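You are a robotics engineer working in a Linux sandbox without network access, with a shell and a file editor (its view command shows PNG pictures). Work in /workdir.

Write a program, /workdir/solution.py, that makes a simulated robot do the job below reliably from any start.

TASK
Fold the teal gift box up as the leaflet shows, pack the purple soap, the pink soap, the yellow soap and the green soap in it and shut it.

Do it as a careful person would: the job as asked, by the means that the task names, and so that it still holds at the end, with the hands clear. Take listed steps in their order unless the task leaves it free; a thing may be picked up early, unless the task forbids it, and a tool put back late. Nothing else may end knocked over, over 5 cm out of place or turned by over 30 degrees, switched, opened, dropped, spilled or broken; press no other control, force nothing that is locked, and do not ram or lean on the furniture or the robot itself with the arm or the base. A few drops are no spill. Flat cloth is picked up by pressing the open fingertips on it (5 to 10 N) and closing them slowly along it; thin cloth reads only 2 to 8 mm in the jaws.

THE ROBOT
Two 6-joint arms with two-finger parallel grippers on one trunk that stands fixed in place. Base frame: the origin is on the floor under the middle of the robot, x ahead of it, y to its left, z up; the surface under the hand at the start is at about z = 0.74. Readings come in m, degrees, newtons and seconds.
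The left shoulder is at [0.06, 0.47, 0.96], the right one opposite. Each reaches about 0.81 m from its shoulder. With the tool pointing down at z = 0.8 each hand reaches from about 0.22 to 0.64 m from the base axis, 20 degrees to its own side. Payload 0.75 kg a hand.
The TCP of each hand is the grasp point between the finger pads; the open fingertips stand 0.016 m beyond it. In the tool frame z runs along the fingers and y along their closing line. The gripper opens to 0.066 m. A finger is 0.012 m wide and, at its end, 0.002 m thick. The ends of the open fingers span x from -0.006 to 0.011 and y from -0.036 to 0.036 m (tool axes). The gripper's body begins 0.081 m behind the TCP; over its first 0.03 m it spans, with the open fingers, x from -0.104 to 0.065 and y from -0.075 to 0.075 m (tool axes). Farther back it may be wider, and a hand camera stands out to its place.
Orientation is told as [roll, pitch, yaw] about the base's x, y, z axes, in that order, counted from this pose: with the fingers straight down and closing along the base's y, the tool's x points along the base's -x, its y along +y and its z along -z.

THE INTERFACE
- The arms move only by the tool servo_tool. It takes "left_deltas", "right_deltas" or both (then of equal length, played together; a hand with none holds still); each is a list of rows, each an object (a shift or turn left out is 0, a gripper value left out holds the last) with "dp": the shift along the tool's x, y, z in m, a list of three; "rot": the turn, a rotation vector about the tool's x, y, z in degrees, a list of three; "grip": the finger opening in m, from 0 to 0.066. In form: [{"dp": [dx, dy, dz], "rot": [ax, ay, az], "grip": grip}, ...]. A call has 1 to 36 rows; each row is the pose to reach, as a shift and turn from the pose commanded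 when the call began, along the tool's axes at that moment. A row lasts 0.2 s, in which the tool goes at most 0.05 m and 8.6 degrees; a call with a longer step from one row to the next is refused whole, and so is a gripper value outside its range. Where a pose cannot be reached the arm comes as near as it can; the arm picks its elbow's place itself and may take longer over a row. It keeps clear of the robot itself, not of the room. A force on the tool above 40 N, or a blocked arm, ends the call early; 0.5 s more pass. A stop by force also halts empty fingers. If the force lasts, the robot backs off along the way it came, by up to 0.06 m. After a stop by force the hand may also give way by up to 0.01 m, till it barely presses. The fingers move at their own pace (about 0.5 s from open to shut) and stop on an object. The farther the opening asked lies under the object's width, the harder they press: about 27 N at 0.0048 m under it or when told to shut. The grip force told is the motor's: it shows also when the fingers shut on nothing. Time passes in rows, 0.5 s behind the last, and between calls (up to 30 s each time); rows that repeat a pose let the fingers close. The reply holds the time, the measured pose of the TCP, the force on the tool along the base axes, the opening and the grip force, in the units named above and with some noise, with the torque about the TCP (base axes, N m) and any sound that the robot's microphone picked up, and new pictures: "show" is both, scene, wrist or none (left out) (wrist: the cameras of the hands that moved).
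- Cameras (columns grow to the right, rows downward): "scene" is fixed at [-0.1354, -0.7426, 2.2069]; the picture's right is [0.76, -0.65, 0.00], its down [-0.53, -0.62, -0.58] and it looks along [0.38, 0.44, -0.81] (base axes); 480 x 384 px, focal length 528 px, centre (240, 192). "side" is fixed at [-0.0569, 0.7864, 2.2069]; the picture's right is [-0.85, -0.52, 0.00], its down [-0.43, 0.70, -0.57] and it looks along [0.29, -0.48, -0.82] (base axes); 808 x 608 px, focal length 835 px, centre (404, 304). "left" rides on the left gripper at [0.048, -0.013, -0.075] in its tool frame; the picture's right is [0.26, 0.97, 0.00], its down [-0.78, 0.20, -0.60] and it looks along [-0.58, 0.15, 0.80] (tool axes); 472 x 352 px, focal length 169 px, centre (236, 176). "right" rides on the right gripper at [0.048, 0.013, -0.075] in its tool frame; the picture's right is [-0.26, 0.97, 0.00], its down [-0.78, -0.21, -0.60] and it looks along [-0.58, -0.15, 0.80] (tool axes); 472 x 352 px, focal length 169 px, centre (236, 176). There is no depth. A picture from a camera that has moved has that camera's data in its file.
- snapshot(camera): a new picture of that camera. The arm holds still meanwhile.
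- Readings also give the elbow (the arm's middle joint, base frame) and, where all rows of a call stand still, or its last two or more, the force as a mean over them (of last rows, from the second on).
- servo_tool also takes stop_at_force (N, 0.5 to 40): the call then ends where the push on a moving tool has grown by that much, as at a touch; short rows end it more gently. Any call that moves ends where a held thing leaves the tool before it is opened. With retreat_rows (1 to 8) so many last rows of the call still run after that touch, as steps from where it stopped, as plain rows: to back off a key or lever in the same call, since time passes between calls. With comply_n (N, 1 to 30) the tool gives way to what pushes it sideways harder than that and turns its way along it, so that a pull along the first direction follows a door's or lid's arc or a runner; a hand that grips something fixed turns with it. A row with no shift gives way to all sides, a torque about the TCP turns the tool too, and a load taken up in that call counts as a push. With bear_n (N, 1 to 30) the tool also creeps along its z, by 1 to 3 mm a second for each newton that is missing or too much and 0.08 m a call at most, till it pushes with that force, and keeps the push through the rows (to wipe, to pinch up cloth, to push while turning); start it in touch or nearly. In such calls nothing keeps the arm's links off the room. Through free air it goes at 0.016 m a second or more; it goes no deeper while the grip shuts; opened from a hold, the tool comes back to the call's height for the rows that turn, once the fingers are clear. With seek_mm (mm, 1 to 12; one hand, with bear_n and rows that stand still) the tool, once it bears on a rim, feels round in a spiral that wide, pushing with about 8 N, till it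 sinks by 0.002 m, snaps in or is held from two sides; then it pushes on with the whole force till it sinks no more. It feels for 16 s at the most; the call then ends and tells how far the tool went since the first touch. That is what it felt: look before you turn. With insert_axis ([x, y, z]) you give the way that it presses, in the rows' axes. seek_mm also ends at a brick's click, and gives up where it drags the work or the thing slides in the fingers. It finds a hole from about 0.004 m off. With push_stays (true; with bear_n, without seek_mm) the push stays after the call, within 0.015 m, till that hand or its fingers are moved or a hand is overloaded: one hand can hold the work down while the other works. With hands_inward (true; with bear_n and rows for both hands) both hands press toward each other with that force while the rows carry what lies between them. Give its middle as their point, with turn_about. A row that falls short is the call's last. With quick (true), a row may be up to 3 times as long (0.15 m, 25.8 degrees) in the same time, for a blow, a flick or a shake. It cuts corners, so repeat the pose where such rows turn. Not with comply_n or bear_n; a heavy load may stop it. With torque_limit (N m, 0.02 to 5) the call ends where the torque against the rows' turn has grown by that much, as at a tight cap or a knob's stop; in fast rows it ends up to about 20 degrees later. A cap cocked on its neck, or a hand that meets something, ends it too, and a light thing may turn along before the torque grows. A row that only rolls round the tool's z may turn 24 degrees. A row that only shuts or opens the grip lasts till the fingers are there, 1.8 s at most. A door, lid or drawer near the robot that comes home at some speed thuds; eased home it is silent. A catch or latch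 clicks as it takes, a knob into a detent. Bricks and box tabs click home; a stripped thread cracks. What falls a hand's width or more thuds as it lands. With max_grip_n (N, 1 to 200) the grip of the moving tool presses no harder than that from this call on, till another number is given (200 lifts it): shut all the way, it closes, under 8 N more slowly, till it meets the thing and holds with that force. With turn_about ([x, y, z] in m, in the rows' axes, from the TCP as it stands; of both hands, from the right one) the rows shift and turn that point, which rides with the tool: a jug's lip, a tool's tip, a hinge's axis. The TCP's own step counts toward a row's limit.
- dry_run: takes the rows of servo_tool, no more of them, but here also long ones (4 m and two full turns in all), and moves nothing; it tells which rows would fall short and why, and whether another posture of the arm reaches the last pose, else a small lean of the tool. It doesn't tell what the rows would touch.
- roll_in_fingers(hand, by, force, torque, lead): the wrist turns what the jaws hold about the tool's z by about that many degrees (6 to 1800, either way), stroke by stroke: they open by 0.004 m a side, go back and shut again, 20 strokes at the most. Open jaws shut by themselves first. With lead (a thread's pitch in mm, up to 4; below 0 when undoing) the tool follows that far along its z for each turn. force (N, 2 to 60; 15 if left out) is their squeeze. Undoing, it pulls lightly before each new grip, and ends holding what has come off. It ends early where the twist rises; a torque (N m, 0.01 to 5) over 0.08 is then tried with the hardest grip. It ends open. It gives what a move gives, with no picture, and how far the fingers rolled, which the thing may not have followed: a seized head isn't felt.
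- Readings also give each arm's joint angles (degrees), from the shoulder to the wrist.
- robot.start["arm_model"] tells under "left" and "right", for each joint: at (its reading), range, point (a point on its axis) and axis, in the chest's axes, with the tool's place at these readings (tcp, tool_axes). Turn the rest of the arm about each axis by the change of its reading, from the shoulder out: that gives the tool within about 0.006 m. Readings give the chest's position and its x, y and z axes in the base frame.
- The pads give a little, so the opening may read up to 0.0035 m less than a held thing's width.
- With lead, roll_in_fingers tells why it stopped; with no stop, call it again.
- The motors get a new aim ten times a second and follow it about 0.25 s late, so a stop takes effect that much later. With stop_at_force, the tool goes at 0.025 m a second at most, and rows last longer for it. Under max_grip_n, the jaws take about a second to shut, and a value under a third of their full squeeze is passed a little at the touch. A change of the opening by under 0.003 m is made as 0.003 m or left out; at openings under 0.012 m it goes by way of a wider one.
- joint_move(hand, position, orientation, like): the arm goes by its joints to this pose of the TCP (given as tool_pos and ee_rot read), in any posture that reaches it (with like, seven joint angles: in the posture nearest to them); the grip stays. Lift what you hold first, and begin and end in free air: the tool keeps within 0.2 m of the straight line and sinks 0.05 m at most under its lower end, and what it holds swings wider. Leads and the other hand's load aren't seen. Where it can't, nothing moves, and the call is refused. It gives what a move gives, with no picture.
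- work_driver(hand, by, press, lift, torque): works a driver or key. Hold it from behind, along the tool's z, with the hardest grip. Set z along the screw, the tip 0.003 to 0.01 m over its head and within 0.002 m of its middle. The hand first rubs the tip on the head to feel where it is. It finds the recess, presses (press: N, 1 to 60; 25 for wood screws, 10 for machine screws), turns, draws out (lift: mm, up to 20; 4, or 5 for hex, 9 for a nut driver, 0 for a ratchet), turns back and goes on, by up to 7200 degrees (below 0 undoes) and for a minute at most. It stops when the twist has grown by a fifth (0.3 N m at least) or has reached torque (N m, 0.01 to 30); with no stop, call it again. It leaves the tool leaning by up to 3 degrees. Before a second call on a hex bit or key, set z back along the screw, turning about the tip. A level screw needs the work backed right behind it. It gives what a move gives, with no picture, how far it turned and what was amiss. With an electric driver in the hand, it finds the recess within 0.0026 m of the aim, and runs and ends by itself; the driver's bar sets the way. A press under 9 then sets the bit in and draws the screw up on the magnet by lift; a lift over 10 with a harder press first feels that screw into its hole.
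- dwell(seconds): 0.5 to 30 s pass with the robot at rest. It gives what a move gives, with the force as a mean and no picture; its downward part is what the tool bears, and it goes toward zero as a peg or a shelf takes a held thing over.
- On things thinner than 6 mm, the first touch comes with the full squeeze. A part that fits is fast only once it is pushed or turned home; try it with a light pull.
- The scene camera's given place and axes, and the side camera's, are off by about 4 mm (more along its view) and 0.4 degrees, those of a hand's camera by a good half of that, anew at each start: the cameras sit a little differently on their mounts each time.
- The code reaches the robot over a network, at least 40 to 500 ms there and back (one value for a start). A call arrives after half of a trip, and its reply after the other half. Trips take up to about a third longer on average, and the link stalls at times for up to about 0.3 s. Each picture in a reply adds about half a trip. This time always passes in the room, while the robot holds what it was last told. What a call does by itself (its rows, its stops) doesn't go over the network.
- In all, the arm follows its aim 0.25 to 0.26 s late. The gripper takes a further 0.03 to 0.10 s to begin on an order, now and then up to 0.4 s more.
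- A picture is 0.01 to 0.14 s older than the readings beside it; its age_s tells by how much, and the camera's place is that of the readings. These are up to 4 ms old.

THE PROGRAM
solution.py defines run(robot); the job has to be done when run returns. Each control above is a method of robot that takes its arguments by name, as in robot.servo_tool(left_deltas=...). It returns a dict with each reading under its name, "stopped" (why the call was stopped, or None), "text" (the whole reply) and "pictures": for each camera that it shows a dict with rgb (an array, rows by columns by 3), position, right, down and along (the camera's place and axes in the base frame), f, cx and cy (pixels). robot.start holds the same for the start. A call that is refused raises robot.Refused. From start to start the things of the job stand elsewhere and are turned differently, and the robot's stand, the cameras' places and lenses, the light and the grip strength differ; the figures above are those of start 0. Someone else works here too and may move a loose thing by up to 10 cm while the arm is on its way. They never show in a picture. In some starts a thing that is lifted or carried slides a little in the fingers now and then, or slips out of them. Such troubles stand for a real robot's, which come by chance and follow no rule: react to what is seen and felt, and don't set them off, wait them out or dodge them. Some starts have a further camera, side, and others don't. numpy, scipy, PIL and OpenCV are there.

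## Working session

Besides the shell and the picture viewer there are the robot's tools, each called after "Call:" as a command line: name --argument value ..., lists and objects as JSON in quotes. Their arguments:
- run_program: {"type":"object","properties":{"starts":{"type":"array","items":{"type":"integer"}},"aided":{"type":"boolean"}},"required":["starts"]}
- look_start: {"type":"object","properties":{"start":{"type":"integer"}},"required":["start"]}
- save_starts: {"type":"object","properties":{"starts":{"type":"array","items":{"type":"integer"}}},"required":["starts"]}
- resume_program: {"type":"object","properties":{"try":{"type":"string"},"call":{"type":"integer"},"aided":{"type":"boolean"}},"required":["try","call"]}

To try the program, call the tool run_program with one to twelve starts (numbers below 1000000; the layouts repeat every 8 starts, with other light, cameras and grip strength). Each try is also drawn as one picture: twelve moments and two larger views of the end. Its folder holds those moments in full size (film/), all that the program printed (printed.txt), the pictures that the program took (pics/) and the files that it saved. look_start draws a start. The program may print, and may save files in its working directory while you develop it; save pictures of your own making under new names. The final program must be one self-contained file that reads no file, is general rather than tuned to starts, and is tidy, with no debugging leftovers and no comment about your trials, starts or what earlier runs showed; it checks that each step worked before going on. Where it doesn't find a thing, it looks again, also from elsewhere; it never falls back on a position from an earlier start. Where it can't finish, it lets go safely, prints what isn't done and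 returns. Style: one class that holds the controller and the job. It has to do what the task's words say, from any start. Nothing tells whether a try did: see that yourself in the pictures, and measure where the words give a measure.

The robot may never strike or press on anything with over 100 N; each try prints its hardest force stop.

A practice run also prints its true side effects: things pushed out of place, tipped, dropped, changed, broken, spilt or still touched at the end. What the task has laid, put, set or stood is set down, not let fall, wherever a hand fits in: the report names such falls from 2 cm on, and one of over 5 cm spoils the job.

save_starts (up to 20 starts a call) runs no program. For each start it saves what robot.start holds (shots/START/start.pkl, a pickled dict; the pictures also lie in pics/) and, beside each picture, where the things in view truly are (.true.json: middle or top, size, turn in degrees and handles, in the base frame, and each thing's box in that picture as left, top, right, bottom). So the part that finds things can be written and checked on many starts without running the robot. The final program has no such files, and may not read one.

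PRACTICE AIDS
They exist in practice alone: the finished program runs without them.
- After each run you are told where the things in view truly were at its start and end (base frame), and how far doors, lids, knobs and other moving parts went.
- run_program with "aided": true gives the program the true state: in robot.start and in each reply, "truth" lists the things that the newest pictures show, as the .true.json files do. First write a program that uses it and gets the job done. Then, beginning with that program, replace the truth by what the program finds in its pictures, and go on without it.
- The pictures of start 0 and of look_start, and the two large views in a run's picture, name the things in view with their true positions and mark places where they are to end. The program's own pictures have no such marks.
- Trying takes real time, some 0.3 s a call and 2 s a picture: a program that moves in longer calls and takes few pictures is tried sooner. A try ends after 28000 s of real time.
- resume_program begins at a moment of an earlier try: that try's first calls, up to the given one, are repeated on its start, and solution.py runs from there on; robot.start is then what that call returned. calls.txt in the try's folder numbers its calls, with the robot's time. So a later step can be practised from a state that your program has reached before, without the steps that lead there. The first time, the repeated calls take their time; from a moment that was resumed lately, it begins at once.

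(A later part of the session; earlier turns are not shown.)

Call:
run_program --starts '[42,39,1002,1036,1059,1073,1008,1060]' --aided true

```text
start 42: the program ran to its end; ended at 1096 s after 487 calls; force stops 0; side effects: none; picture: runs/102_start42/film.png
truly, at the start (base frame, m): teal gift box middle [0.395, 0.04, 0.741], turned -89.0 degrees; purple soap middle [0.426, 0.257, 0.749], turned -124.0 degrees; teal gift box inside top [0.397, 0.04, 0.743], turned -89.0 degrees; pink soap middle [0.587, 0.273, 0.749], turned -65.0 degrees; yellow soap middle [0.304, -0.189, 0.749], turned -130.0 degrees; green soap middle [0.476, -0.22, 0.749], turned -68.0 degrees; teal gift box right front ear middle [0.317, -0.094, 0.741], turned to 0.0 degrees (shut 90.0, open 0.0); teal gift box right side middle [0.399, -0.093, 0.741], turned to 0.0 degrees (shut 90.0, open 0.0); teal gift box left side middle [0.392, 0.172, 0.741], turned to 0.0 degrees (shut 90.0, open 0.0); teal gift box left back ear middle [0.471, 0.173, 0.741], turned to 0.0 degrees (shut 90.0, open 0.0); teal gift box left front ear middle [0.311, 0.17, 0.741], turned to 0.0 degrees (shut 90.0, open 0.0); teal gift box right back ear middle [0.478, -0.09, 0.741], turned to 0.0 degrees (shut 90.0, open 0.0); teal gift box front wall middle [0.316, 0.038, 0.741], turned to -0.0 degrees (shut 90.0, open 0.0); teal gift box wall top middle [0.292, 0.037, 0.741], turned to -0.0 degrees (shut 90.0, open 0.0); teal gift box inner wall middle [0.268, 0.037, 0.741], turned to -0.0 degrees (shut 90.0, open 0.0); teal gift box left lid wing middle [0.549, 0.165, 0.741], turned to 0.0 degrees (shut 90.0, open 0.0)
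truly, at the end (base frame, m): teal gift box middle [0.373, 0.057, 0.741], turned -176.0 degrees; purple soap middle [0.397, 0.055, 0.752], turned -176.0 degrees; teal gift box inside top [0.373, 0.055, 0.743], turned -176.0 degrees; pink soap middle [0.448, 0.057, 0.752], turned -176.0 degrees; yellow soap middle [0.35, 0.052, 0.752], turned -177.0 degrees; green soap middle [0.299, 0.048, 0.752], turned -175.0 degrees; teal gift box wall top middle [0.369, 0.112, 0.783], turned to 81.9 degrees (shut 90.0, open 0.0); teal gift box front wall middle [0.369, 0.116, 0.762], turned to 89.3 degrees (shut 90.0, open 0.0); teal gift box lid flap middle [0.37, 0.104, 0.766], turned to 86.2 degrees (shut 90.0, open 0.0); teal gift box inner wall middle [0.369, 0.109, 0.763], turned to 97.0 degrees (shut 90.0, open 0.0); teal gift box left front ear middle [0.455, 0.119, 0.762], turned to 89.5 degrees (shut 90.0, open 0.0); teal gift box lid middle [0.374, 0.049, 0.782], turned to 93.2 degrees (shut 90.0, open 0.0); teal gift box right front ear middle [0.283, 0.106, 0.762], turned to 89.5 degrees (shut 90.0, open 0.0); teal gift box left lid wing middle [0.478, 0.06, 0.768], turned to 98.2 degrees (shut 90.0, open 0.0); teal gift box left side middle [0.485, 0.065, 0.762], turned to 89.6 degrees (shut 90.0, open 0.0); teal gift box right lid wing middle [0.268, 0.044, 0.767], turned to 94.7 degrees (shut 90.0, open 0.0)
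truly, parts that move: teal gift box right front ear turns from 90 (shut) to 0 (open) degrees: 0 at the start, 0 to 142.8 on the way, 89.5 at the end; teal gift box right side turns from 90 (shut) to 0 (open) degrees: 0 at the start, 0 to 131.9 on the way, 88.5 at the end; teal gift box left side turns from 90 (shut) to 0 (open) degrees: 0 at the start, 0 to 132 on the way, 89.6 at the end; teal gift box left back ear turns from 90 (shut) to 0 (open) degrees: 0 at the start, -0.7 to 142.5 on the way, 92 at the end; teal gift box left front ear turns from 90 (shut) to 0 (open) degrees: 0 at the start, 0 to 143.2 on the way, 89.5 at the end; teal gift box right back ear turns from 90 (shut) to 0 (open) degrees: 0 at the start, 0 to 144.2 on the way, 92 at the end; teal gift box front wall turns from 90 (shut) to 0 (open) degrees: -0 at the start, -3.5 to 92.1 on the way, 89.3 at the end; teal gift box wall top turns from 90 (shut) to 0 (open) degrees: -0 at the start, -3 to 93.9 on the way, 81.9 at the end
SUMMARY done 9 calls 487 back=90 front=89 inner=97 lbe=92 lfe=90 ls=90 lw=98 lid=93 rbe=92 rfe=90 rs=88 rw=95 top=82 tuck=86

start 39: the program ran to its end; ended at 1095 s after 500 calls; force stops 0; side effects: none; picture: runs/102_start39/film.png
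truly, at the start (base frame, m): teal gift box middle [0.402, -0.002, 0.741], turned -84.0 degrees; purple soap middle [0.443, 0.202, 0.749], turned -75.0 degrees; teal gift box inside top [0.404, -0.002, 0.743], turned -84.0 degrees; pink soap middle [0.613, 0.293, 0.749], turned -123.0 degrees; yellow soap middle [0.379, -0.273, 0.749], turned -95.0 degrees; green soap middle [0.563, -0.224, 0.749], turned -65.0 degrees; teal gift box right front ear middle [0.335, -0.142, 0.741], turned to 0.0 degrees (shut 90.0, open 0.0); teal gift box right side middle [0.416, -0.133, 0.741], turned to 0.0 degrees (shut 90.0, open 0.0); teal gift box front wall middle [0.323, -0.01, 0.741], turned to -0.0 degrees (shut 90.0, open 0.0); teal gift box wall top middle [0.299, -0.013, 0.741], turned to -0.0 degrees (shut 90.0, open 0.0); teal gift box inner wall middle [0.276, -0.015, 0.741], turned to -0.0 degrees (shut 90.0, open 0.0); teal gift box left front ear middle [0.307, 0.121, 0.741], turned to 0.0 degrees (shut 90.0, open 0.0); teal gift box left side middle [0.388, 0.13, 0.741], turned to 0.0 degrees (shut 90.0, open 0.0); teal gift box right back ear middle [0.494, -0.125, 0.741], turned to 0.0 degrees (shut 90.0, open 0.0); teal gift box left back ear middle [0.467, 0.137, 0.741], turned to 0.0 degrees (shut 90.0, open 0.0); teal gift box back wall middle [0.481, 0.006, 0.741], turned to -0.0 degrees (shut 90.0, open 0.0)
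truly, at the end (base frame, m): teal gift box middle [0.368, 0.043, 0.741], turned -177.0 degrees; purple soap middle [0.392, 0.039, 0.752], turned -175.0 degrees; teal gift box inside top [0.368, 0.041, 0.743], turned -177.0 degrees; pink soap middle [0.44, 0.043, 0.752], turned -177.0 degrees; yellow soap middle [0.344, 0.038, 0.752], turned -179.0 degrees; green soap middle [0.295, 0.036, 0.752], turned -178.0 degrees; teal gift box wall top middle [0.365, 0.099, 0.783], turned to 83.5 degrees (shut 90.0, open 0.0); teal gift box front wall middle [0.365, 0.102, 0.762], turned to 89.3 degrees (shut 90.0, open 0.0); teal gift box inner wall middle [0.365, 0.095, 0.763], turned to 95.4 degrees (shut 90.0, open 0.0); teal gift box lid flap middle [0.365, 0.09, 0.762], turned to 84.4 degrees (shut 90.0, open 0.0); teal gift box left front ear middle [0.451, 0.102, 0.762], turned to 89.5 degrees (shut 90.0, open 0.0); teal gift box lid middle [0.368, 0.036, 0.78], turned to 95.1 degrees (shut 90.0, open 0.0); teal gift box right front ear middle [0.279, 0.095, 0.762], turned to 89.5 degrees (shut 90.0, open 0.0); teal gift box left lid wing middle [0.473, 0.042, 0.766], turned to 98.0 degrees (shut 90.0, open 0.0); teal gift box left side middle [0.479, 0.048, 0.762], turned to 89.7 degrees (shut 90.0, open 0.0); teal gift box back wall middle [0.37, -0.017, 0.762], turned to 87.1 degrees (shut 90.0, open 0.0)
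truly, parts that move: teal gift box right front ear turns from 90 (shut) to 0 (open) degrees: 0 at the start, 0 to 143.6 on the way, 89.5 at the end; teal gift box right side turns from 90 (shut) to 0 (open) degrees: 0 at the start, -0.1 to 129.6 on the way, 88.7 at the end; teal gift box front wall turns from 90 (shut) to 0 (open) degrees: -0 at the start, -7.1 to 92.5 on the way, 89.3 at the end; teal gift box wall top turns from 90 (shut) to 0 (open) degrees: -0 at the start, -2.9 to 94 on the way, 83.5 at the end; teal gift box inner wall turns from 90 (shut) to 0 (open) degrees: -0 at the start, -5.3 to 123.4 on the way, 95.4 at the end; teal gift box left front ear turns from 90 (shut) to 0 (open) degrees: 0 at the start, 0 to 141.6 on the way, 89.5 at the end; teal gift box left side turns from 90 (shut) to 0 (open) degrees: 0 at the start, -0.1 to 129.9 on the way, 89.7 at the end; teal gift box right back ear turns from 90 (shut) to 0 (open) degrees: 0 at the start, 0 to 144.6 on the way, 91.1 at the end
SUMMARY done 9 calls 500 back=87 front=89 inner=95 lbe=91 lfe=90 ls=90 lw=98 lid=95 rbe=91 rfe=90 rs=89 rw=97 top=84 tuck=84

start 1002: the program ran to its end; ended at 1279 s after 506 calls; force stops 0; side effects: none; picture: runs/102_start1002/film.png
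truly, at the start (base frame, m): teal gift box middle [0.395, 0.04, 0.741], turned -89.0 degrees; purple soap middle [0.426, 0.257, 0.749], turned -124.0 degrees; teal gift box inside top [0.397, 0.04, 0.743], turned -89.0 degrees; pink soap middle [0.587, 0.273, 0.749], turned -65.0 degrees; yellow soap middle [0.304, -0.189, 0.749], turned -130.0 degrees; green soap middle [0.476, -0.22, 0.749], turned -68.0 degrees; teal gift box right front ear middle [0.317, -0.094, 0.741], turned to 0.0 degrees (shut 90.0, open 0.0); teal gift box right side middle [0.399, -0.093, 0.741], turned to 0.0 degrees (shut 90.0, open 0.0); teal gift box right back ear middle [0.478, -0.09, 0.741], turned to 0.0 degrees (shut 90.0, open 0.0); teal gift box left front ear middle [0.311, 0.17, 0.741], turned to 0.0 degrees (shut 90.0, open 0.0); teal gift box front wall middle [0.316, 0.038, 0.741], turned to -0.0 degrees (shut 90.0, open 0.0); teal gift box wall top middle [0.292, 0.037, 0.741], turned to -0.0 degrees (shut 90.0, open 0.0); teal gift box left side middle [0.392, 0.172, 0.741], turned to 0.0 degrees (shut 90.0, open 0.0); teal gift box inner wall middle [0.268, 0.037, 0.741], turned to -0.0 degrees (shut 90.0, open 0.0); teal gift box left back ear middle [0.471, 0.173, 0.741], turned to 0.0 degrees (shut 90.0, open 0.0); teal gift box back wall middle [0.475, 0.041, 0.741], turned to -0.0 degrees (shut 90.0, open 0.0)
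truly, at the end (base frame, m): teal gift box middle [0.375, 0.051, 0.741], turned -177.0 degrees; purple soap middle [0.4, 0.047, 0.752], turned -176.0 degrees; teal gift box inside top [0.375, 0.049, 0.743], turned -177.0 degrees; pink soap middle [0.45, 0.048, 0.752], turned -176.0 degrees; yellow soap middle [0.354, 0.045, 0.752], turned -176.0 degrees; green soap middle [0.301, 0.043, 0.752], turned -178.0 degrees; teal gift box wall top middle [0.372, 0.107, 0.783], turned to 82.0 degrees (shut 90.0, open 0.0); teal gift box front wall middle [0.372, 0.11, 0.762], turned to 89.3 degrees (shut 90.0, open 0.0); teal gift box lid flap middle [0.372, 0.099, 0.766], turned to 86.4 degrees (shut 90.0, open 0.0); teal gift box inner wall middle [0.372, 0.103, 0.763], turned to 96.9 degrees (shut 90.0, open 0.0); teal gift box left front ear middle [0.458, 0.112, 0.762], turned to 89.5 degrees (shut 90.0, open 0.0); teal gift box lid middle [0.376, 0.044, 0.783], turned to 93.0 degrees (shut 90.0, open 0.0); teal gift box right front ear middle [0.286, 0.102, 0.762], turned to 89.5 degrees (shut 90.0, open 0.0); teal gift box left lid wing middle [0.48, 0.053, 0.768], turned to 99.3 degrees (shut 90.0, open 0.0); teal gift box left side middle [0.487, 0.058, 0.762], turned to 89.7 degrees (shut 90.0, open 0.0); teal gift box right lid wing middle [0.271, 0.04, 0.768], turned to 98.1 degrees (shut 90.0, open 0.0)
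truly, parts that move: teal gift box right front ear turns from 90 (shut) to 0 (open) degrees: 0 at the start, 0 to 143 on the way, 89.5 at the end; teal gift box right side turns from 90 (shut) to 0 (open) degrees: 0 at the start, 0 to 134.3 on the way, 88.5 at the end; teal gift box right back ear turns from 90 (shut) to 0 (open) degrees: 0 at the start, -0.5 to 144.6 on the way, 94 at the end; teal gift box left front ear turns from 90 (shut) to 0 (open) degrees: 0 at the start, -0.4 to 141.8 on the way, 89.5 at the end; teal gift box front wall turns from 90 (shut) to 0 (open) degrees: -0 at the start, -3.7 to 92.5 on the way, 89.3 at the end; teal gift box wall top turns from 90 (shut) to 0 (open) degrees: -0 at the start, -3 to 94 on the way, 82 at the end; teal gift box left side turns from 90 (shut) to 0 (open) degrees: 0 at the start, 0 to 129.9 on the way, 89.7 at the end; teal gift box inner wall turns from 90 (shut) to 0 (open) degrees: -0 at the start, -6.1 to 122 on the way, 96.9 at the end
pack soap: the left hand holds 0.0 mm
SUMMARY done 9 calls 506 back=87 front=89 inner=97 lbe=94 lfe=90 ls=90 lw=99 lid=93 rbe=94 rfe=90 rs=88 rw=98 top=82 tuck=86

start 1036: the program ran to its end; ended at 1054 s after 476 calls; force stops 0; side effects: none; picture: runs/102_start1036/film.png
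truly, at the start (base frame, m): teal gift box middle [0.387, 0.028, 0.741], turned -59.0 degrees; purple soap middle [0.434, 0.323, 0.749], turned -83.0 degrees; teal gift box inside top [0.388, 0.029, 0.743], turned -59.0 degrees; pink soap middle [0.551, 0.316, 0.749], turned -103.0 degrees; yellow soap middle [0.508, -0.168, 0.749], turned -112.0 degrees; green soap middle [0.603, -0.264, 0.749], turned -54.0 degrees; teal gift box left back ear middle [0.385, 0.182, 0.741], turned to 0.0 degrees (shut 90.0, open 0.0); teal gift box left side middle [0.318, 0.141, 0.741], turned to 0.0 degrees (shut 90.0, open 0.0); teal gift box left lid wing middle [0.457, 0.214, 0.741], turned to 0.0 degrees (shut 90.0, open 0.0); teal gift box back wall middle [0.455, 0.07, 0.741], turned to -0.0 degrees (shut 90.0, open 0.0); teal gift box left front ear middle [0.249, 0.098, 0.741], turned to -0.0 degrees (shut 90.0, open 0.0); teal gift box lid middle [0.518, 0.109, 0.741], turned to -0.0 degrees (shut 90.0, open 0.0); teal gift box front wall middle [0.319, -0.014, 0.741], turned to -0.0 degrees (shut 90.0, open 0.0); teal gift box inner wall middle [0.278, -0.038, 0.741], turned to -0.0 degrees (shut 90.0, open 0.0); teal gift box wall top middle [0.298, -0.026, 0.741], turned to -0.0 degrees (shut 90.0, open 0.0); teal gift box lid flap middle [0.578, 0.145, 0.741], turned to 0.0 degrees (shut 90.0, open 0.0)
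truly, at the end (base frame, m): teal gift box middle [0.372, 0.05, 0.741], turned -178.0 degrees; purple soap middle [0.397, 0.041, 0.752], turned -180.0 degrees; teal gift box inside top [0.372, 0.048, 0.743], turned -178.0 degrees; pink soap middle [0.446, 0.046, 0.752], turned -178.0 degrees; yellow soap middle [0.351, 0.043, 0.752], turned -179.0 degrees; green soap middle [0.301, 0.046, 0.752], turned -178.0 degrees; teal gift box wall top middle [0.37, 0.106, 0.783], turned to 82.8 degrees (shut 90.0, open 0.0); teal gift box front wall middle [0.37, 0.109, 0.762], turned to 89.3 degrees (shut 90.0, open 0.0); teal gift box lid flap middle [0.37, 0.098, 0.767], turned to 86.8 degrees (shut 90.0, open 0.0); teal gift box inner wall middle [0.37, 0.102, 0.763], turned to 96.1 degrees (shut 90.0, open 0.0); teal gift box left front ear middle [0.456, 0.109, 0.762], turned to 89.5 degrees (shut 90.0, open 0.0); teal gift box lid middle [0.373, 0.043, 0.783], turned to 92.5 degrees (shut 90.0, open 0.0); teal gift box right front ear middle [0.284, 0.102, 0.762], turned to 89.5 degrees (shut 90.0, open 0.0); teal gift box left lid wing middle [0.478, 0.049, 0.768], turned to 94.0 degrees (shut 90.0, open 0.0); teal gift box back wall middle [0.375, -0.01, 0.762], turned to 86.8 degrees (shut 90.0, open 0.0); teal gift box left side middle [0.484, 0.054, 0.762], turned to 89.7 degrees (shut 90.0, open 0.0)
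truly, parts that move: teal gift box left back ear turns from 90 (shut) to 0 (open) degrees: 0 at the start, -1.1 to 143.8 on the way, 94.6 at the end; teal gift box left side turns from 90 (shut) to 0 (open) degrees: 0 at the start, -0.1 to 129.5 on the way, 89.7 at the end; teal gift box left lid wing turns from 90 (shut) to 0 (open) degrees: 0 at the start, 0 to 157.8 on the way, 94 at the end; teal gift box back wall turns from 90 (shut) to 0 (open) degrees: -0 at the start, -1.5 to 90.8 on the way, 86.8 at the end; teal gift box left front ear turns from 90 (shut) to 0 (open) degrees: -0 at the start, -0 to 143.4 on the way, 89.5 at the end; teal gift box lid turns from 90 (shut) to 0 (open) degrees: -0 at the start, -0.6 to 92.7 on the way, 92.5 at the end; teal gift box front wall turns from 90 (shut) to 0 (open) degrees: -0 at the start, -3.7 to 92.4 on the way, 89.3 at the end; teal gift box inner wall turns from 90 (shut) to 0 (open) degrees: -0 at the start, -6 to 123 on the way, 96.1 at the end
SUMMARY done 9 calls 476 back=87 front=89 inner=96 lbe=95 lfe=90 ls=90 lw=94 lid=92 rbe=95 rfe=90 rs=89 rw=96 top=83 tuck=87

start 1059: the program ran to its end; ended at 1052 s after 475 calls; force stops 0; side effects: none; picture: runs/102_start1059/film.png
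truly, at the start (base frame, m): teal gift box middle [0.385, -0.019, 0.741], turned -95.0 degrees; purple soap middle [0.331, 0.287, 0.749], turned -66.0 degrees; teal gift box inside top [0.387, -0.019, 0.743], turned -95.0 degrees; pink soap middle [0.508, 0.283, 0.749], turned -134.0 degrees; yellow soap middle [0.298, -0.246, 0.749], turned -104.0 degrees; green soap middle [0.415, -0.236, 0.749], turned -58.0 degrees; teal gift box right front ear middle [0.292, -0.143, 0.741], turned to 0.0 degrees (shut 90.0, open 0.0); teal gift box left front ear middle [0.316, 0.12, 0.741], turned to 0.0 degrees (shut 90.0, open 0.0); teal gift box right side middle [0.373, -0.15, 0.741], turned to 0.0 degrees (shut 90.0, open 0.0); teal gift box left side middle [0.397, 0.113, 0.741], turned to 0.0 degrees (shut 90.0, open 0.0); teal gift box right back ear middle [0.451, -0.157, 0.741], turned to 0.0 degrees (shut 90.0, open 0.0); teal gift box front wall middle [0.305, -0.011, 0.741], turned to -0.0 degrees (shut 90.0, open 0.0); teal gift box wall top middle [0.282, -0.009, 0.741], turned to -0.0 degrees (shut 90.0, open 0.0); teal gift box left back ear middle [0.476, 0.105, 0.741], turned to 0.0 degrees (shut 90.0, open 0.0); teal gift box inner wall middle [0.258, -0.007, 0.741], turned to -0.0 degrees (shut 90.0, open 0.0); teal gift box back wall middle [0.464, -0.026, 0.741], turned to -0.0 degrees (shut 90.0, open 0.0)
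truly, at the end (base frame, m): teal gift box middle [0.373, 0.044, 0.741], turned -179.0 degrees; purple soap middle [0.397, 0.037, 0.752], turned -177.0 degrees; teal gift box inside top [0.373, 0.042, 0.743], turned -179.0 degrees; pink soap middle [0.447, 0.043, 0.752], turned -179.0 degrees; yellow soap middle [0.349, 0.036, 0.752], turned -180.0 degrees; green soap middle [0.3, 0.035, 0.752], turned -180.0 degrees; teal gift box wall top middle [0.372, 0.1, 0.783], turned to 82.8 degrees (shut 90.0, open 0.0); teal gift box front wall middle [0.372, 0.103, 0.762], turned to 89.3 degrees (shut 90.0, open 0.0); teal gift box inner wall middle [0.372, 0.096, 0.763], turned to 96.1 degrees (shut 90.0, open 0.0); teal gift box lid flap middle [0.372, 0.092, 0.764], turned to 85.2 degrees (shut 90.0, open 0.0); teal gift box left front ear middle [0.458, 0.101, 0.762], turned to 89.5 degrees (shut 90.0, open 0.0); teal gift box lid middle [0.373, 0.037, 0.781], turned to 94.3 degrees (shut 90.0, open 0.0); teal gift box right front ear middle [0.286, 0.098, 0.762], turned to 89.5 degrees (shut 90.0, open 0.0); teal gift box left lid wing middle [0.478, 0.041, 0.766], turned to 96.4 degrees (shut 90.0, open 0.0); teal gift box left side middle [0.485, 0.046, 0.762], turned to 89.3 degrees (shut 90.0, open 0.0); teal gift box back wall middle [0.374, -0.016, 0.762], turned to 87.1 degrees (shut 90.0, open 0.0)
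truly, parts that move: teal gift box right front ear turns from 90 (shut) to 0 (open) degrees: 0 at the start, 0 to 143.3 on the way, 89.5 at the end; teal gift box left front ear turns from 90 (shut) to 0 (open) degrees: 0 at the start, 0 to 142.8 on the way, 89.5 at the end; teal gift box right side turns from 90 (shut) to 0 (open) degrees: 0 at the start, -0.1 to 130.3 on the way, 88.6 at the end; teal gift box left side turns from 90 (shut) to 0 (open) degrees: 0 at the start, -0.1 to 128.4 on the way, 89.3 at the end; teal gift box right back ear turns from 90 (shut) to 0 (open) degrees: 0 at the start, 0 to 143.8 on the way, 89.9 at the end; teal gift box front wall turns from 90 (shut) to 0 (open) degrees: -0 at the start, -10 to 92.5 on the way, 89.3 at the end; teal gift box wall top turns from 90 (shut) to 0 (open) degrees: -0 at the start, -2.8 to 94.6 on the way, 82.8 at the end; teal gift box left back ear turns from 90 (shut) to 0 (open) degrees: 0 at the start, 0 to 143.4 on the way, 89.9 at the end
SUMMARY done 9 calls 475 back=87 front=89 inner=96 lbe=90 lfe=90 ls=89 lw=96 lid=94 rbe=90 rfe=90 rs=89 rw=98 top=83 tuck=85

start 1073: the program ran to its end; ended at 1107 s after 499 calls; force stops 0; side effects: none; picture: runs/102_start1073/film.png
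truly, at the start (base frame, m): teal gift box middle [0.38, 0.002, 0.741], turned -94.0 degrees; purple soap middle [0.305, 0.281, 0.749], turned -85.0 degrees; teal gift box inside top [0.382, 0.001, 0.743], turned -94.0 degrees; pink soap middle [0.574, 0.206, 0.749], turned -94.0 degrees; yellow soap middle [0.306, -0.218, 0.749], turned -99.0 degrees; green soap middle [0.549, -0.213, 0.749], turned -49.0 degrees; teal gift box right side middle [0.371, -0.13, 0.741], turned to 0.0 degrees (shut 90.0, open 0.0); teal gift box right front ear middle [0.29, -0.124, 0.741], turned to 0.0 degrees (shut 90.0, open 0.0); teal gift box front wall middle [0.301, 0.007, 0.741], turned to -0.0 degrees (shut 90.0, open 0.0); teal gift box right back ear middle [0.45, -0.136, 0.741], turned to 0.0 degrees (shut 90.0, open 0.0); teal gift box wall top middle [0.277, 0.009, 0.741], turned to -0.0 degrees (shut 90.0, open 0.0); teal gift box left front ear middle [0.309, 0.139, 0.741], turned to 0.0 degrees (shut 90.0, open 0.0); teal gift box inner wall middle [0.254, 0.011, 0.741], turned to -0.0 degrees (shut 90.0, open 0.0); teal gift box left side middle [0.39, 0.133, 0.741], turned to 0.0 degrees (shut 90.0, open 0.0); teal gift box back wall middle [0.46, -0.004, 0.741], turned to -0.0 degrees (shut 90.0, open 0.0); teal gift box left back ear middle [0.469, 0.127, 0.741], turned to 0.0 degrees (shut 90.0, open 0.0)
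truly, at the end (base frame, m): teal gift box middle [0.368, 0.042, 0.741], turned -179.0 degrees; purple soap middle [0.394, 0.036, 0.752], turned 180.0 degrees; teal gift box inside top [0.368, 0.041, 0.743], turned -179.0 degrees; pink soap middle [0.442, 0.037, 0.752], turned -179.0 degrees; yellow soap middle [0.347, 0.041, 0.752], turned -179.0 degrees; green soap middle [0.297, 0.042, 0.752], turned 180.0 degrees; teal gift box wall top middle [0.367, 0.099, 0.783], turned to 82.5 degrees (shut 90.0, open 0.0); teal gift box front wall middle [0.367, 0.102, 0.762], turned to 89.3 degrees (shut 90.0, open 0.0); teal gift box inner wall middle [0.368, 0.095, 0.763], turned to 96.4 degrees (shut 90.0, open 0.0); teal gift box lid flap middle [0.368, 0.09, 0.765], turned to 85.9 degrees (shut 90.0, open 0.0); teal gift box left front ear middle [0.454, 0.099, 0.762], turned to 89.5 degrees (shut 90.0, open 0.0); teal gift box lid middle [0.368, 0.035, 0.782], turned to 93.6 degrees (shut 90.0, open 0.0); teal gift box right front ear middle [0.281, 0.097, 0.762], turned to 89.5 degrees (shut 90.0, open 0.0); teal gift box left lid wing middle [0.473, 0.039, 0.767], turned to 96.6 degrees (shut 90.0, open 0.0); teal gift box left side middle [0.48, 0.044, 0.762], turned to 89.4 degrees (shut 90.0, open 0.0); teal gift box back wall middle [0.369, -0.018, 0.762], turned to 87.0 degrees (shut 90.0, open 0.0)
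truly, parts that move: teal gift box right side turns from 90 (shut) to 0 (open) degrees: 0 at the start, -0.1 to 132.6 on the way, 89.5 at the end; teal gift box right front ear turns from 90 (shut) to 0 (open) degrees: 0 at the start, 0 to 142.4 on the way, 89.5 at the end; teal gift box front wall turns from 90 (shut) to 0 (open) degrees: -0 at the start, -8.1 to 92.4 on the way, 89.3 at the end; teal gift box right back ear turns from 90 (shut) to 0 (open) degrees: 0 at the start, 0 to 143.3 on the way, 89.3 at the end; teal gift box wall top turns from 90 (shut) to 0 (open) degrees: -0 at the start, -2 to 94 on the way, 82.5 at the end; teal gift box left front ear turns from 90 (shut) to 0 (open) degrees: 0 at the start, 0 to 143.1 on the way, 89.5 at the end; teal gift box inner wall turns from 90 (shut) to 0 (open) degrees: -0 at the start, -4.9 to 122.9 on the way, 96.4 at the end; teal gift box left side turns from 90 (shut) to 0 (open) degrees: 0 at the start, -0.1 to 129.1 on the way, 89.4 at the end
SUMMARY done 9 calls 499 back=87 front=89 inner=96 lbe=89 lfe=90 ls=89 lw=97 lid=94 rbe=89 rfe=90 rs=90 rw=99 top=82 tuck=86

start 1008: the program ran to its end; ended at 1165 s after 517 calls; force stops 0; side effects: none; picture: runs/102_start1008/film.png
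truly, at the start (base frame, m): teal gift box middle [0.388, -0.002, 0.741], turned -101.0 degrees; purple soap middle [0.404, 0.27, 0.749], turned -46.0 degrees; teal gift box inside top [0.389, -0.002, 0.743], turned -101.0 degrees; pink soap middle [0.604, 0.185, 0.749], turned -60.0 degrees; yellow soap middle [0.395, -0.284, 0.749], turned -68.0 degrees; green soap middle [0.506, -0.23, 0.749], turned -107.0 degrees; teal gift box right side middle [0.363, -0.131, 0.741], turned to 0.0 degrees (shut 90.0, open 0.0); teal gift box right back ear middle [0.441, -0.146, 0.741], turned to 0.0 degrees (shut 90.0, open 0.0); teal gift box right front ear middle [0.283, -0.116, 0.741], turned to 0.0 degrees (shut 90.0, open 0.0); teal gift box right lid wing middle [0.519, -0.151, 0.741], turned to 0.0 degrees (shut 90.0, open 0.0); teal gift box back wall middle [0.466, -0.017, 0.741], turned to -0.0 degrees (shut 90.0, open 0.0); teal gift box front wall middle [0.309, 0.013, 0.741], turned to -0.0 degrees (shut 90.0, open 0.0); teal gift box wall top middle [0.286, 0.018, 0.741], turned to -0.0 degrees (shut 90.0, open 0.0); teal gift box lid middle [0.539, -0.031, 0.741], turned to -0.0 degrees (shut 90.0, open 0.0); teal gift box inner wall middle [0.263, 0.022, 0.741], turned to -0.0 degrees (shut 90.0, open 0.0); teal gift box left front ear middle [0.333, 0.143, 0.741], turned to 0.0 degrees (shut 90.0, open 0.0)
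truly, at the end (base frame, m): teal gift box middle [0.368, 0.048, 0.741], turned -177.0 degrees; purple soap middle [0.393, 0.042, 0.752], turned -172.0 degrees; teal gift box inside top [0.368, 0.046, 0.743], turned -177.0 degrees; pink soap middle [0.442, 0.047, 0.752], turned -176.0 degrees; yellow soap middle [0.344, 0.049, 0.752], turned -176.0 degrees; green soap middle [0.294, 0.039, 0.752], turned -176.0 degrees; teal gift box wall top middle [0.365, 0.104, 0.783], turned to 82.8 degrees (shut 90.0, open 0.0); teal gift box front wall middle [0.365, 0.107, 0.762], turned to 89.3 degrees (shut 90.0, open 0.0); teal gift box lid flap middle [0.365, 0.096, 0.766], turned to 86.2 degrees (shut 90.0, open 0.0); teal gift box inner wall middle [0.365, 0.1, 0.763], turned to 96.1 degrees (shut 90.0, open 0.0); teal gift box left front ear middle [0.451, 0.109, 0.762], turned to 89.5 degrees (shut 90.0, open 0.0); teal gift box lid middle [0.369, 0.041, 0.782], turned to 93.2 degrees (shut 90.0, open 0.0); teal gift box right front ear middle [0.279, 0.099, 0.762], turned to 89.5 degrees (shut 90.0, open 0.0); teal gift box left lid wing middle [0.474, 0.05, 0.768], turned to 96.5 degrees (shut 90.0, open 0.0); teal gift box left side middle [0.48, 0.055, 0.762], turned to 89.7 degrees (shut 90.0, open 0.0); teal gift box back wall middle [0.372, -0.012, 0.762], turned to 86.9 degrees (shut 90.0, open 0.0)
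truly, parts that move: teal gift box right side turns from 90 (shut) to 0 (open) degrees: 0 at the start, -0.1 to 132 on the way, 88.6 at the end; teal gift box right back ear turns from 90 (shut) to 0 (open) degrees: 0 at the start, 0 to 144.3 on the way, 92.7 at the end; teal gift box right front ear turns from 90 (shut) to 0 (open) degrees: 0 at the start, 0 to 142.1 on the way, 89.5 at the end; teal gift box right lid wing turns from 90 (shut) to 0 (open) degrees: 0 at the start, 0 to 162.4 on the way, 97 at the end; teal gift box back wall turns from 90 (shut) to 0 (open) degrees: -0 at the start, -1.2 to 90.9 on the way, 86.9 at the end; teal gift box front wall turns from 90 (shut) to 0 (open) degrees: -0 at the start, -3.3 to 92.3 on the way, 89.3 at the end; teal gift box wall top turns from 90 (shut) to 0 (open) degrees: -0 at the start, -0 to 94 on the way, 82.8 at the end; teal gift box lid turns from 90 (shut) to 0 (open) degrees: -0 at the start, -0.4 to 93.5 on the way, 93.2 at the end
SUMMARY done 9 calls 517 back=87 front=89 inner=96 lbe=93 lfe=90 ls=90 lw=96 lid=93 rbe=93 rfe=90 rs=89 rw=97 top=83 tuck=86

start 1060: the program ran to its end; ended at 1274 s after 577 calls; force stops 2, the hardest at 40 N; side effects: none; picture: runs/102_start1060/film.png
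truly, at the start (base frame, m): teal gift box middle [0.387, 0.028, 0.741], turned -59.0 degrees; purple soap middle [0.434, 0.323, 0.749], turned -83.0 degrees; teal gift box inside top [0.388, 0.029, 0.743], turned -59.0 degrees; pink soap middle [0.551, 0.316, 0.749], turned -103.0 degrees; yellow soap middle [0.508, -0.168, 0.749], turned -112.0 degrees; green soap middle [0.603, -0.264, 0.749], turned -54.0 degrees; teal gift box left back ear middle [0.385, 0.182, 0.741], turned to 0.0 degrees (shut 90.0, open 0.0); teal gift box left side middle [0.318, 0.141, 0.741], turned to 0.0 degrees (shut 90.0, open 0.0); teal gift box left lid wing middle [0.457, 0.214, 0.741], turned to 0.0 degrees (shut 90.0, open 0.0); teal gift box left front ear middle [0.249, 0.098, 0.741], turned to -0.0 degrees (shut 90.0, open 0.0); teal gift box back wall middle [0.455, 0.07, 0.741], turned to -0.0 degrees (shut 90.0, open 0.0); teal gift box lid middle [0.518, 0.108, 0.741], turned to -0.0 degrees (shut 90.0, open 0.0); teal gift box front wall middle [0.319, -0.014, 0.741], turned to -0.0 degrees (shut 90.0, open 0.0); teal gift box lid flap middle [0.578, 0.145, 0.741], turned to 0.0 degrees (shut 90.0, open 0.0); teal gift box wall top middle [0.298, -0.026, 0.741], turned to -0.0 degrees (shut 90.0, open 0.0); teal gift box inner wall middle [0.278, -0.038, 0.741], turned to -0.0 degrees (shut 90.0, open 0.0)
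truly, at the end (base frame, m): teal gift box middle [0.368, 0.051, 0.741], turned -177.0 degrees; purple soap middle [0.395, 0.046, 0.752], turned -178.0 degrees; teal gift box inside top [0.368, 0.049, 0.743], turned -177.0 degrees; pink soap middle [0.442, 0.049, 0.752], turned -177.0 degrees; yellow soap middle [0.34, 0.054, 0.752], turned -177.0 degrees; green soap middle [0.293, 0.043, 0.752], turned -175.0 degrees; teal gift box wall top middle [0.364, 0.107, 0.783], turned to 81.7 degrees (shut 90.0, open 0.0); teal gift box front wall middle [0.364, 0.11, 0.762], turned to 89.3 degrees (shut 90.0, open 0.0); teal gift box inner wall middle [0.365, 0.103, 0.763], turned to 97.2 degrees (shut 90.0, open 0.0); teal gift box lid flap middle [0.365, 0.099, 0.766], turned to 86.0 degrees (shut 90.0, open 0.0); teal gift box left front ear middle [0.45, 0.112, 0.762], turned to 89.5 degrees (shut 90.0, open 0.0); teal gift box lid middle [0.368, 0.044, 0.782], turned to 93.4 degrees (shut 90.0, open 0.0); teal gift box right front ear middle [0.279, 0.102, 0.762], turned to 89.5 degrees (shut 90.0, open 0.0); teal gift box left lid wing middle [0.473, 0.052, 0.767], turned to 94.9 degrees (shut 90.0, open 0.0); teal gift box left side middle [0.479, 0.057, 0.762], turned to 89.7 degrees (shut 90.0, open 0.0); teal gift box back wall middle [0.371, -0.009, 0.762], turned to 86.9 degrees (shut 90.0, open 0.0)
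truly, parts that move: teal gift box left back ear turns from 90 (shut) to 0 (open) degrees: 0 at the start, -3.1 to 145 on the way, 93.3 at the end; teal gift box left side turns from 90 (shut) to 0 (open) degrees: 0 at the start, 0 to 135.8 on the way, 89.7 at the end; teal gift box left lid wing turns from 90 (shut) to 0 (open) degrees: 0 at the start, 0 to 160.1 on the way, 94.9 at the end; teal gift box left front ear turns from 90 (shut) to 0 (open) degrees: -0 at the start, -2.5 to 138.7 on the way, 89.5 at the end; teal gift box back wall turns from 90 (shut) to 0 (open) degrees: -0 at the start, -0.7 to 90.7 on the way, 86.9 at the end; teal gift box lid turns from 90 (shut) to 0 (open) degrees: -0 at the start, -0 to 93.8 on the way, 93.4 at the end; teal gift box front wall turns from 90 (shut) to 0 (open) degrees: -0 at the start, -3.9 to 92.1 on the way, 89.3 at the end; teal gift box lid flap turns from 90 (shut) to 0 (open) degrees: 0 at the start, 0 to 125.4 on the way, 86 at the end
start side: the arm was stopped in row 9 (right hand): the force on the tool passed its limit at 40 N (the readings are from after the stop); the comm
start side: the arm was stopped in row 9 (right hand): the force on the tool passed its limit at 40 N (the readings are from after the stop); the comm
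SUMMARY done 9 calls 577 back=87 front=89 inner=97 lbe=93 lfe=90 ls=90 lw=95 lid=93 rbe=93 rfe=90 rs=88 rw=92 top=82 tuck=86
```

```bash
cd /workdir; head -75 runs/102_start1060/out.txt | cut -c1-210; cat dev/zerr.py | head -30; python3 dev/zerr.py 102 097_start44
```

```text
4 rough [ 0.388  0.036  0.74  30.   ]
10 fit [ 0.3852  0.0213  0.7393 30.5725]
10 edge 0.2462564538916075
tdelta [-0.0016 -0.0067 -0.0007 -0.8702] true edge 0.24790300897120404
13 purple 0.55 [0.44   0.314  0.7393 4.5   ] err [ 8 -2 -2]
13 pink 0.67 [  0.5575   0.307    0.7393 -16.5   ] err [ 8 -2 -4]
13 yellow 0.69 [  0.504   -0.177    0.7393 -22.5   ] err [-2 -2  0]
13 green 0.59 [ 0.598  -0.273   0.7393 33.    ] err [-3 -2 -3]
15 yellow 0.71 [  0.5055  -0.176    0.7393 -21.75  ] err [-1 -1  0]
28 ins:clear_table a0.99 mv [0 0 0] err [ 0.4  0.1 -0.1] 
== ck 1 call 28 t 61.8
31 app:shift_box a0.99 mv [-1 -1  0] err [-0.5 -0.9  0. ] 
38 ins:shift_box a0.99 mv [ 4 -1  2] err [-3.  2. -0.] 
  > 39 every row is in reach
42 app:start_side a0.99 mv [0 0 0] err [-2.9  2.3 -0.2] 
  > 43 every row is in reach
  > 47 every row is in reach
49 side started | lfe=28 ls=40 | ([0.3, 0.008, 0.741], 2.0, 0) | err L [ 3  6 -5] R [ 4 -2  4] Ft -1.9 -0.5
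  > 50 every row is in reach
  > 52 every row is in reach
55 ins:fold a0.99 mv [2 6 0] err [-2.7  3.2 -0.3] ls=20~1(18.9) lfe=-1~7(11.7)
55 purple 0.33 [ 0.435   0.3253  0.7392 59.25  ] err [ 3  9 52]
55 green 0.21 [ 0.595  -0.275   0.7393 36.    ] 
58 app:shift_box a0.99 mv [ 1 -1  0] err [-1.7  1.7 -0. ] 
65 ins:shift_box a0.99 mv [ 2 -3  1] err [-2.7  3.3 -0.1] 
  > 66 every row is in reach
69 app:start_side a0.99 mv [ 0 -1  0] err [-2.6  2.3  0. ] 
  > 70 every row is in reach
  > 74 every row is in reach
  > 75 stopped in row 9 (right hand): the force on the tool passed its limit at 40 N (the readings are from after the stop); the commanded pose is now the measured one
start side: the arm was stopped in row 9 (right hand): the force on the tool passed its limit at 40 N (the readings are from after the stop); the commanded pose is now the measured one
  > 77 every row is in reach
  > 80 every row is in reach
84 ins:fold a0.99 mv [-2 -2  0] err [-1.9  2.3 -0.1] rs=2~1(0.0) rfe=0~3(0.0)
87 loo:attempt a0.99 mv [0 0 0] err [-2.3  2.5 -0.1] rs=1~1(0.0) rfe=3~2(0.0)
88 purple 0.35 [ 0.4403  0.3378  0.7392 56.25  ] err [ 8 21 49]
88 green 0.18 [ 0.595  -0.275   0.7393 36.    ] 
  > 89 every row is in reach
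92 app:start_side a0.99 mv [1 0 0] err [-1.6  2.5 -0.1] 
  > 93 every row is in reach
  > 97 every row is in reach
  > 98 stopped in row 9 (right hand): the force on the tool passed its limit at 40 N (the readings are from after the stop); the commanded pose is now the measured one
start side: the arm was stopped in row 9 (right hand): the force on the tool passed its limit at 40 N (the readings are from after the stop); the commanded pose is now the measured one
  > 100 every row is in reach
106 ins:fold a0.99 mv [-2 -2  0] err [-1.3  2.1  0.1] rs=2~1(0.0) rfe=0~3(0.0)
109 loo:attempt a0.99 mv [-1  0  0] err [-2.   2.5  0.1] rs=0~1(0.0) rfe=3~2(0.0)
110 purple 0.35 [ 0.435   0.337   0.7392 -6.    ] err [  3  21 -13]
110 green 0.19 [ 0.595  -0.275   0.7393 36.    ] 
  > 111 every row is in reach
114 app:start_side a0.99 mv [1 0 0] err [-1.   2.6  0.1] 
  > 115 every row is in reach
  > 119 every row is in reach
121 side started | lfe=12 ls=17 rfe=12 rs=34 | ([0.292, -0.005, 0.741], 2.0, 0) | err L [ 2 -2  1] R [ 0 -9 -7] Ft -0.4 -2.2
  > 122 every row is in reach
  > 124 every row is in reach
127 ins:fold a0.99 mv [ 1 -2  0] err [-1.3  2.5 -0.1] rs=17~1(15.7) rfe=3~3(1.3)
127 purple 0.31 [ 0.4355  0.3225  0.7393 46.875 ] err [ 3  6 40]
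127 green 0.21 [ 0.595  -0.275   0.7393 36.    ] 
130 app:fold_side a0.99 mv [0 0 0] err [-0.9  2.3 -0.1] 
135 steer | front=-4 ls=115 rfe=1 rs=16 | ([0.294, -0.002, 0.741], 2.0, 0) | err L [ 4  1 -1] R [ 1 -2  2] Ft -2.0 -0.8
136 steer | lfe=7 ls=124 | ([0.294, -0.002, 0.741], 2.0, 0) | err L [ 4  1 -1] R [ 1 -2  2] Ft -2.5 -0.8
137 steer | lfe=6 ls=131 | ([0.294, -0.002, 0.741], 2.0, 0) | err L [ 4  0 -1] R [ 1 -2  2] Ft -3.0 -0.8
138 steer | front=-2 lfe=1 ls=134 | ([0.294, -0.002, 0.741], 2.0, 0) | err L [ 4  0 -2] R [ 1 -2  2] Ft -3.2 -0.8
139 side over | lbe=-3 lfe=-2 ls=136 | ([0.294, -0.002, 0.741], 2.0, 0) | err L [ 4 -1 -3] R [ 1 -2  2] Ft -3.1 -0.9
143 ins:fold a0.99 mv [-1  3  0] err [-4.   1.2  0.1] ls=74~4(80.4)
143 purple 0.33 [  0.435    0.335    0.7392 -77.25  ] err [  3  19 -84]
143 green 0.21 [ 0.595  -0.275   0.7393 36.    ] 
146 app:fold_side a0.98 mv [1 0 0] err [-2.9  0.6  0.3] 
151 steer | lbe=-1 lfe=4 ls=80 rs=107 | ([0.296, -0.005, 0.741], 2.0, 0) | err L [ 5 -1  3] R [ 3 -3  0] Ft -0.8 -2.5
152 steer | rs=122 | ([0.296, -0.005, 0.741], 2.0, 0) | err L [ 5 -1  3] R [ 1 -1 -1] Ft -0.8 -2.4
153 steer | rs=128 | ([0.296, -0.005, 0.741], 2.0, 0) | err L [ 5 -2  3] R [ 1 -1 -1] Ft -0.8 -2.4
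154 steer |  | ([0.296, -0.005, 0.741], 2.0, 0) | err L [ 5 -2  3] R [ 1 -2 -1] Ft -0.8 -2.5
155 side over | rs=132 | ([0.296, -0.005, 0.741], 2.0, 0) | err L [ 5 -2  3] R [ 1 -1 -2] Ft -0.8 -2.2
159 ins:fold a0.99 mv [ 1 -3  0] err [-4.2  1.4  0.2] rs=75~4(77.9)
159 purple 0.33 [0.4353 0.3333 0.739  0.    ] err [ 3 17 -7]
import pickle,numpy as np,glob,re,sys
np.set_printoptions(precision=1,suppress=True,linewidth=200)
for f in sorted(sum((glob.glob('/workdir/runs/%s*/log.pkl'%p) for p in sys.argv[1:]),[])):
    try: t=open(f.replace('log.pkl','out.txt')).read()
    except: continue
    r=[(m[0],int(m[1]),int(m[2])) for m in re.findall(r'\d+ (side started|side over|front up|held|back up) \|.*err L \[ *-?\d+ +-?\d+ +(-?\d+)\] R \[ *-?\d+ +-?\d+ +(-?\d+)\]',t)]
    if len(r)<5 or r[0][0]!='side started': continue
    d=pickle.load(open(f,'rb')); g=lambda n:[x for x in r if x[0]==n]
    a,b,c=g('side started'),g('side over'),g('front up')
    print(f.split('/')[-2],'z%5.1f'%(d['log'][14]['box'][2]*1000-740),'R %3d %3d %3d'%(a[0][2],b[0][2],c[0][2]),d['mount']['right'][:3],d['calibrated']['right'][1:],'| L %3d %3d'%(a[-1][1],b[-1][1]),d['mount']['left'][:3],d['calibrated']['left'][1:])
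097_start44 z -0.3 R   2   2   3 [-1.2 -0.9  1.4] [ 0.1  0.2 -1.8  1.6  4. ] | L   2   2 [ 1.7 -1.5 -1.3] [ 0.2  0.1 -2.7 -2.6 -2.4]
102_start1002 z  0.5 R   5   5   4 [-0.2 -0.7 -0.1] [-0.1  0.4 -0.7 -0.9 -3.9] | L   2   2 [-1.   0.6 -0.3] [-0.   0.1  1.  -0.9 -0.1]
102_start1008 z  1.4 R   2   2   2 [ 0.   0.5 -2.9] [-0.6  0.7  3.2 -0.2  1.9] | L   1   1 [ 3.4  0.4 -4.7] [-0.5  0.2  2.9  0.5  0.3]
102_start1036 z -1.0 R   4   4   4 [ 0.8 -0.7  0. ] [ 0.1  0.2 -1.8  1.6  4. ] | L   2   3 [-0.4 -1.9 -1.3] [ 0.3  0.1 -2.7 -2.7 -2.4]
102_start1059 z  1.4 R   0   2   1 [ 2.8  0.7 -3.6] [-0.1 -0.1 -1.8 -0.5  0.7] | L   0   2 [ 0.3 -2.2 -1.9] [-0.2  0.1 -0.1  2.  -0.6]
102_start1060 z -0.7 R   4   2   3 [-1.1 -0.3 -1. ] [ 0.1  0.2 -1.8  1.6  4.1] | L   1   3 [ 2.2 -2.6 -2.1] [ 0.2  0.1 -2.7 -2.7 -2.4]
102_start1073 z  0.9 R   2   2   2 [-0.7  0.4 -1.2] [-0.2  0.3 -1.  -1.3  2. ] | L   2   3 [ 1.9  0.6 -1.9] [ 0.  -0.   0.1  3.2 -1. ]
102_start39 z  1.6 R   2   4   4 [ 2.   1.1 -0.6] [-0.6  0.6  0.9  1.4 -2. ] | L   0   2 [ 3.4 -2.2 -3.1] [-0.4  0.1  2.  -0.3 -1.9]
102_start42 z -0.2 R   2   3   3 [-2.   0.9 -1.7] [ 0.1  0.2 -0.9 -1.  -3.7] | L   4   5 [-0.6  1.5 -0.7] [-0.   0.1  0.9 -0.9 -0.1]
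```

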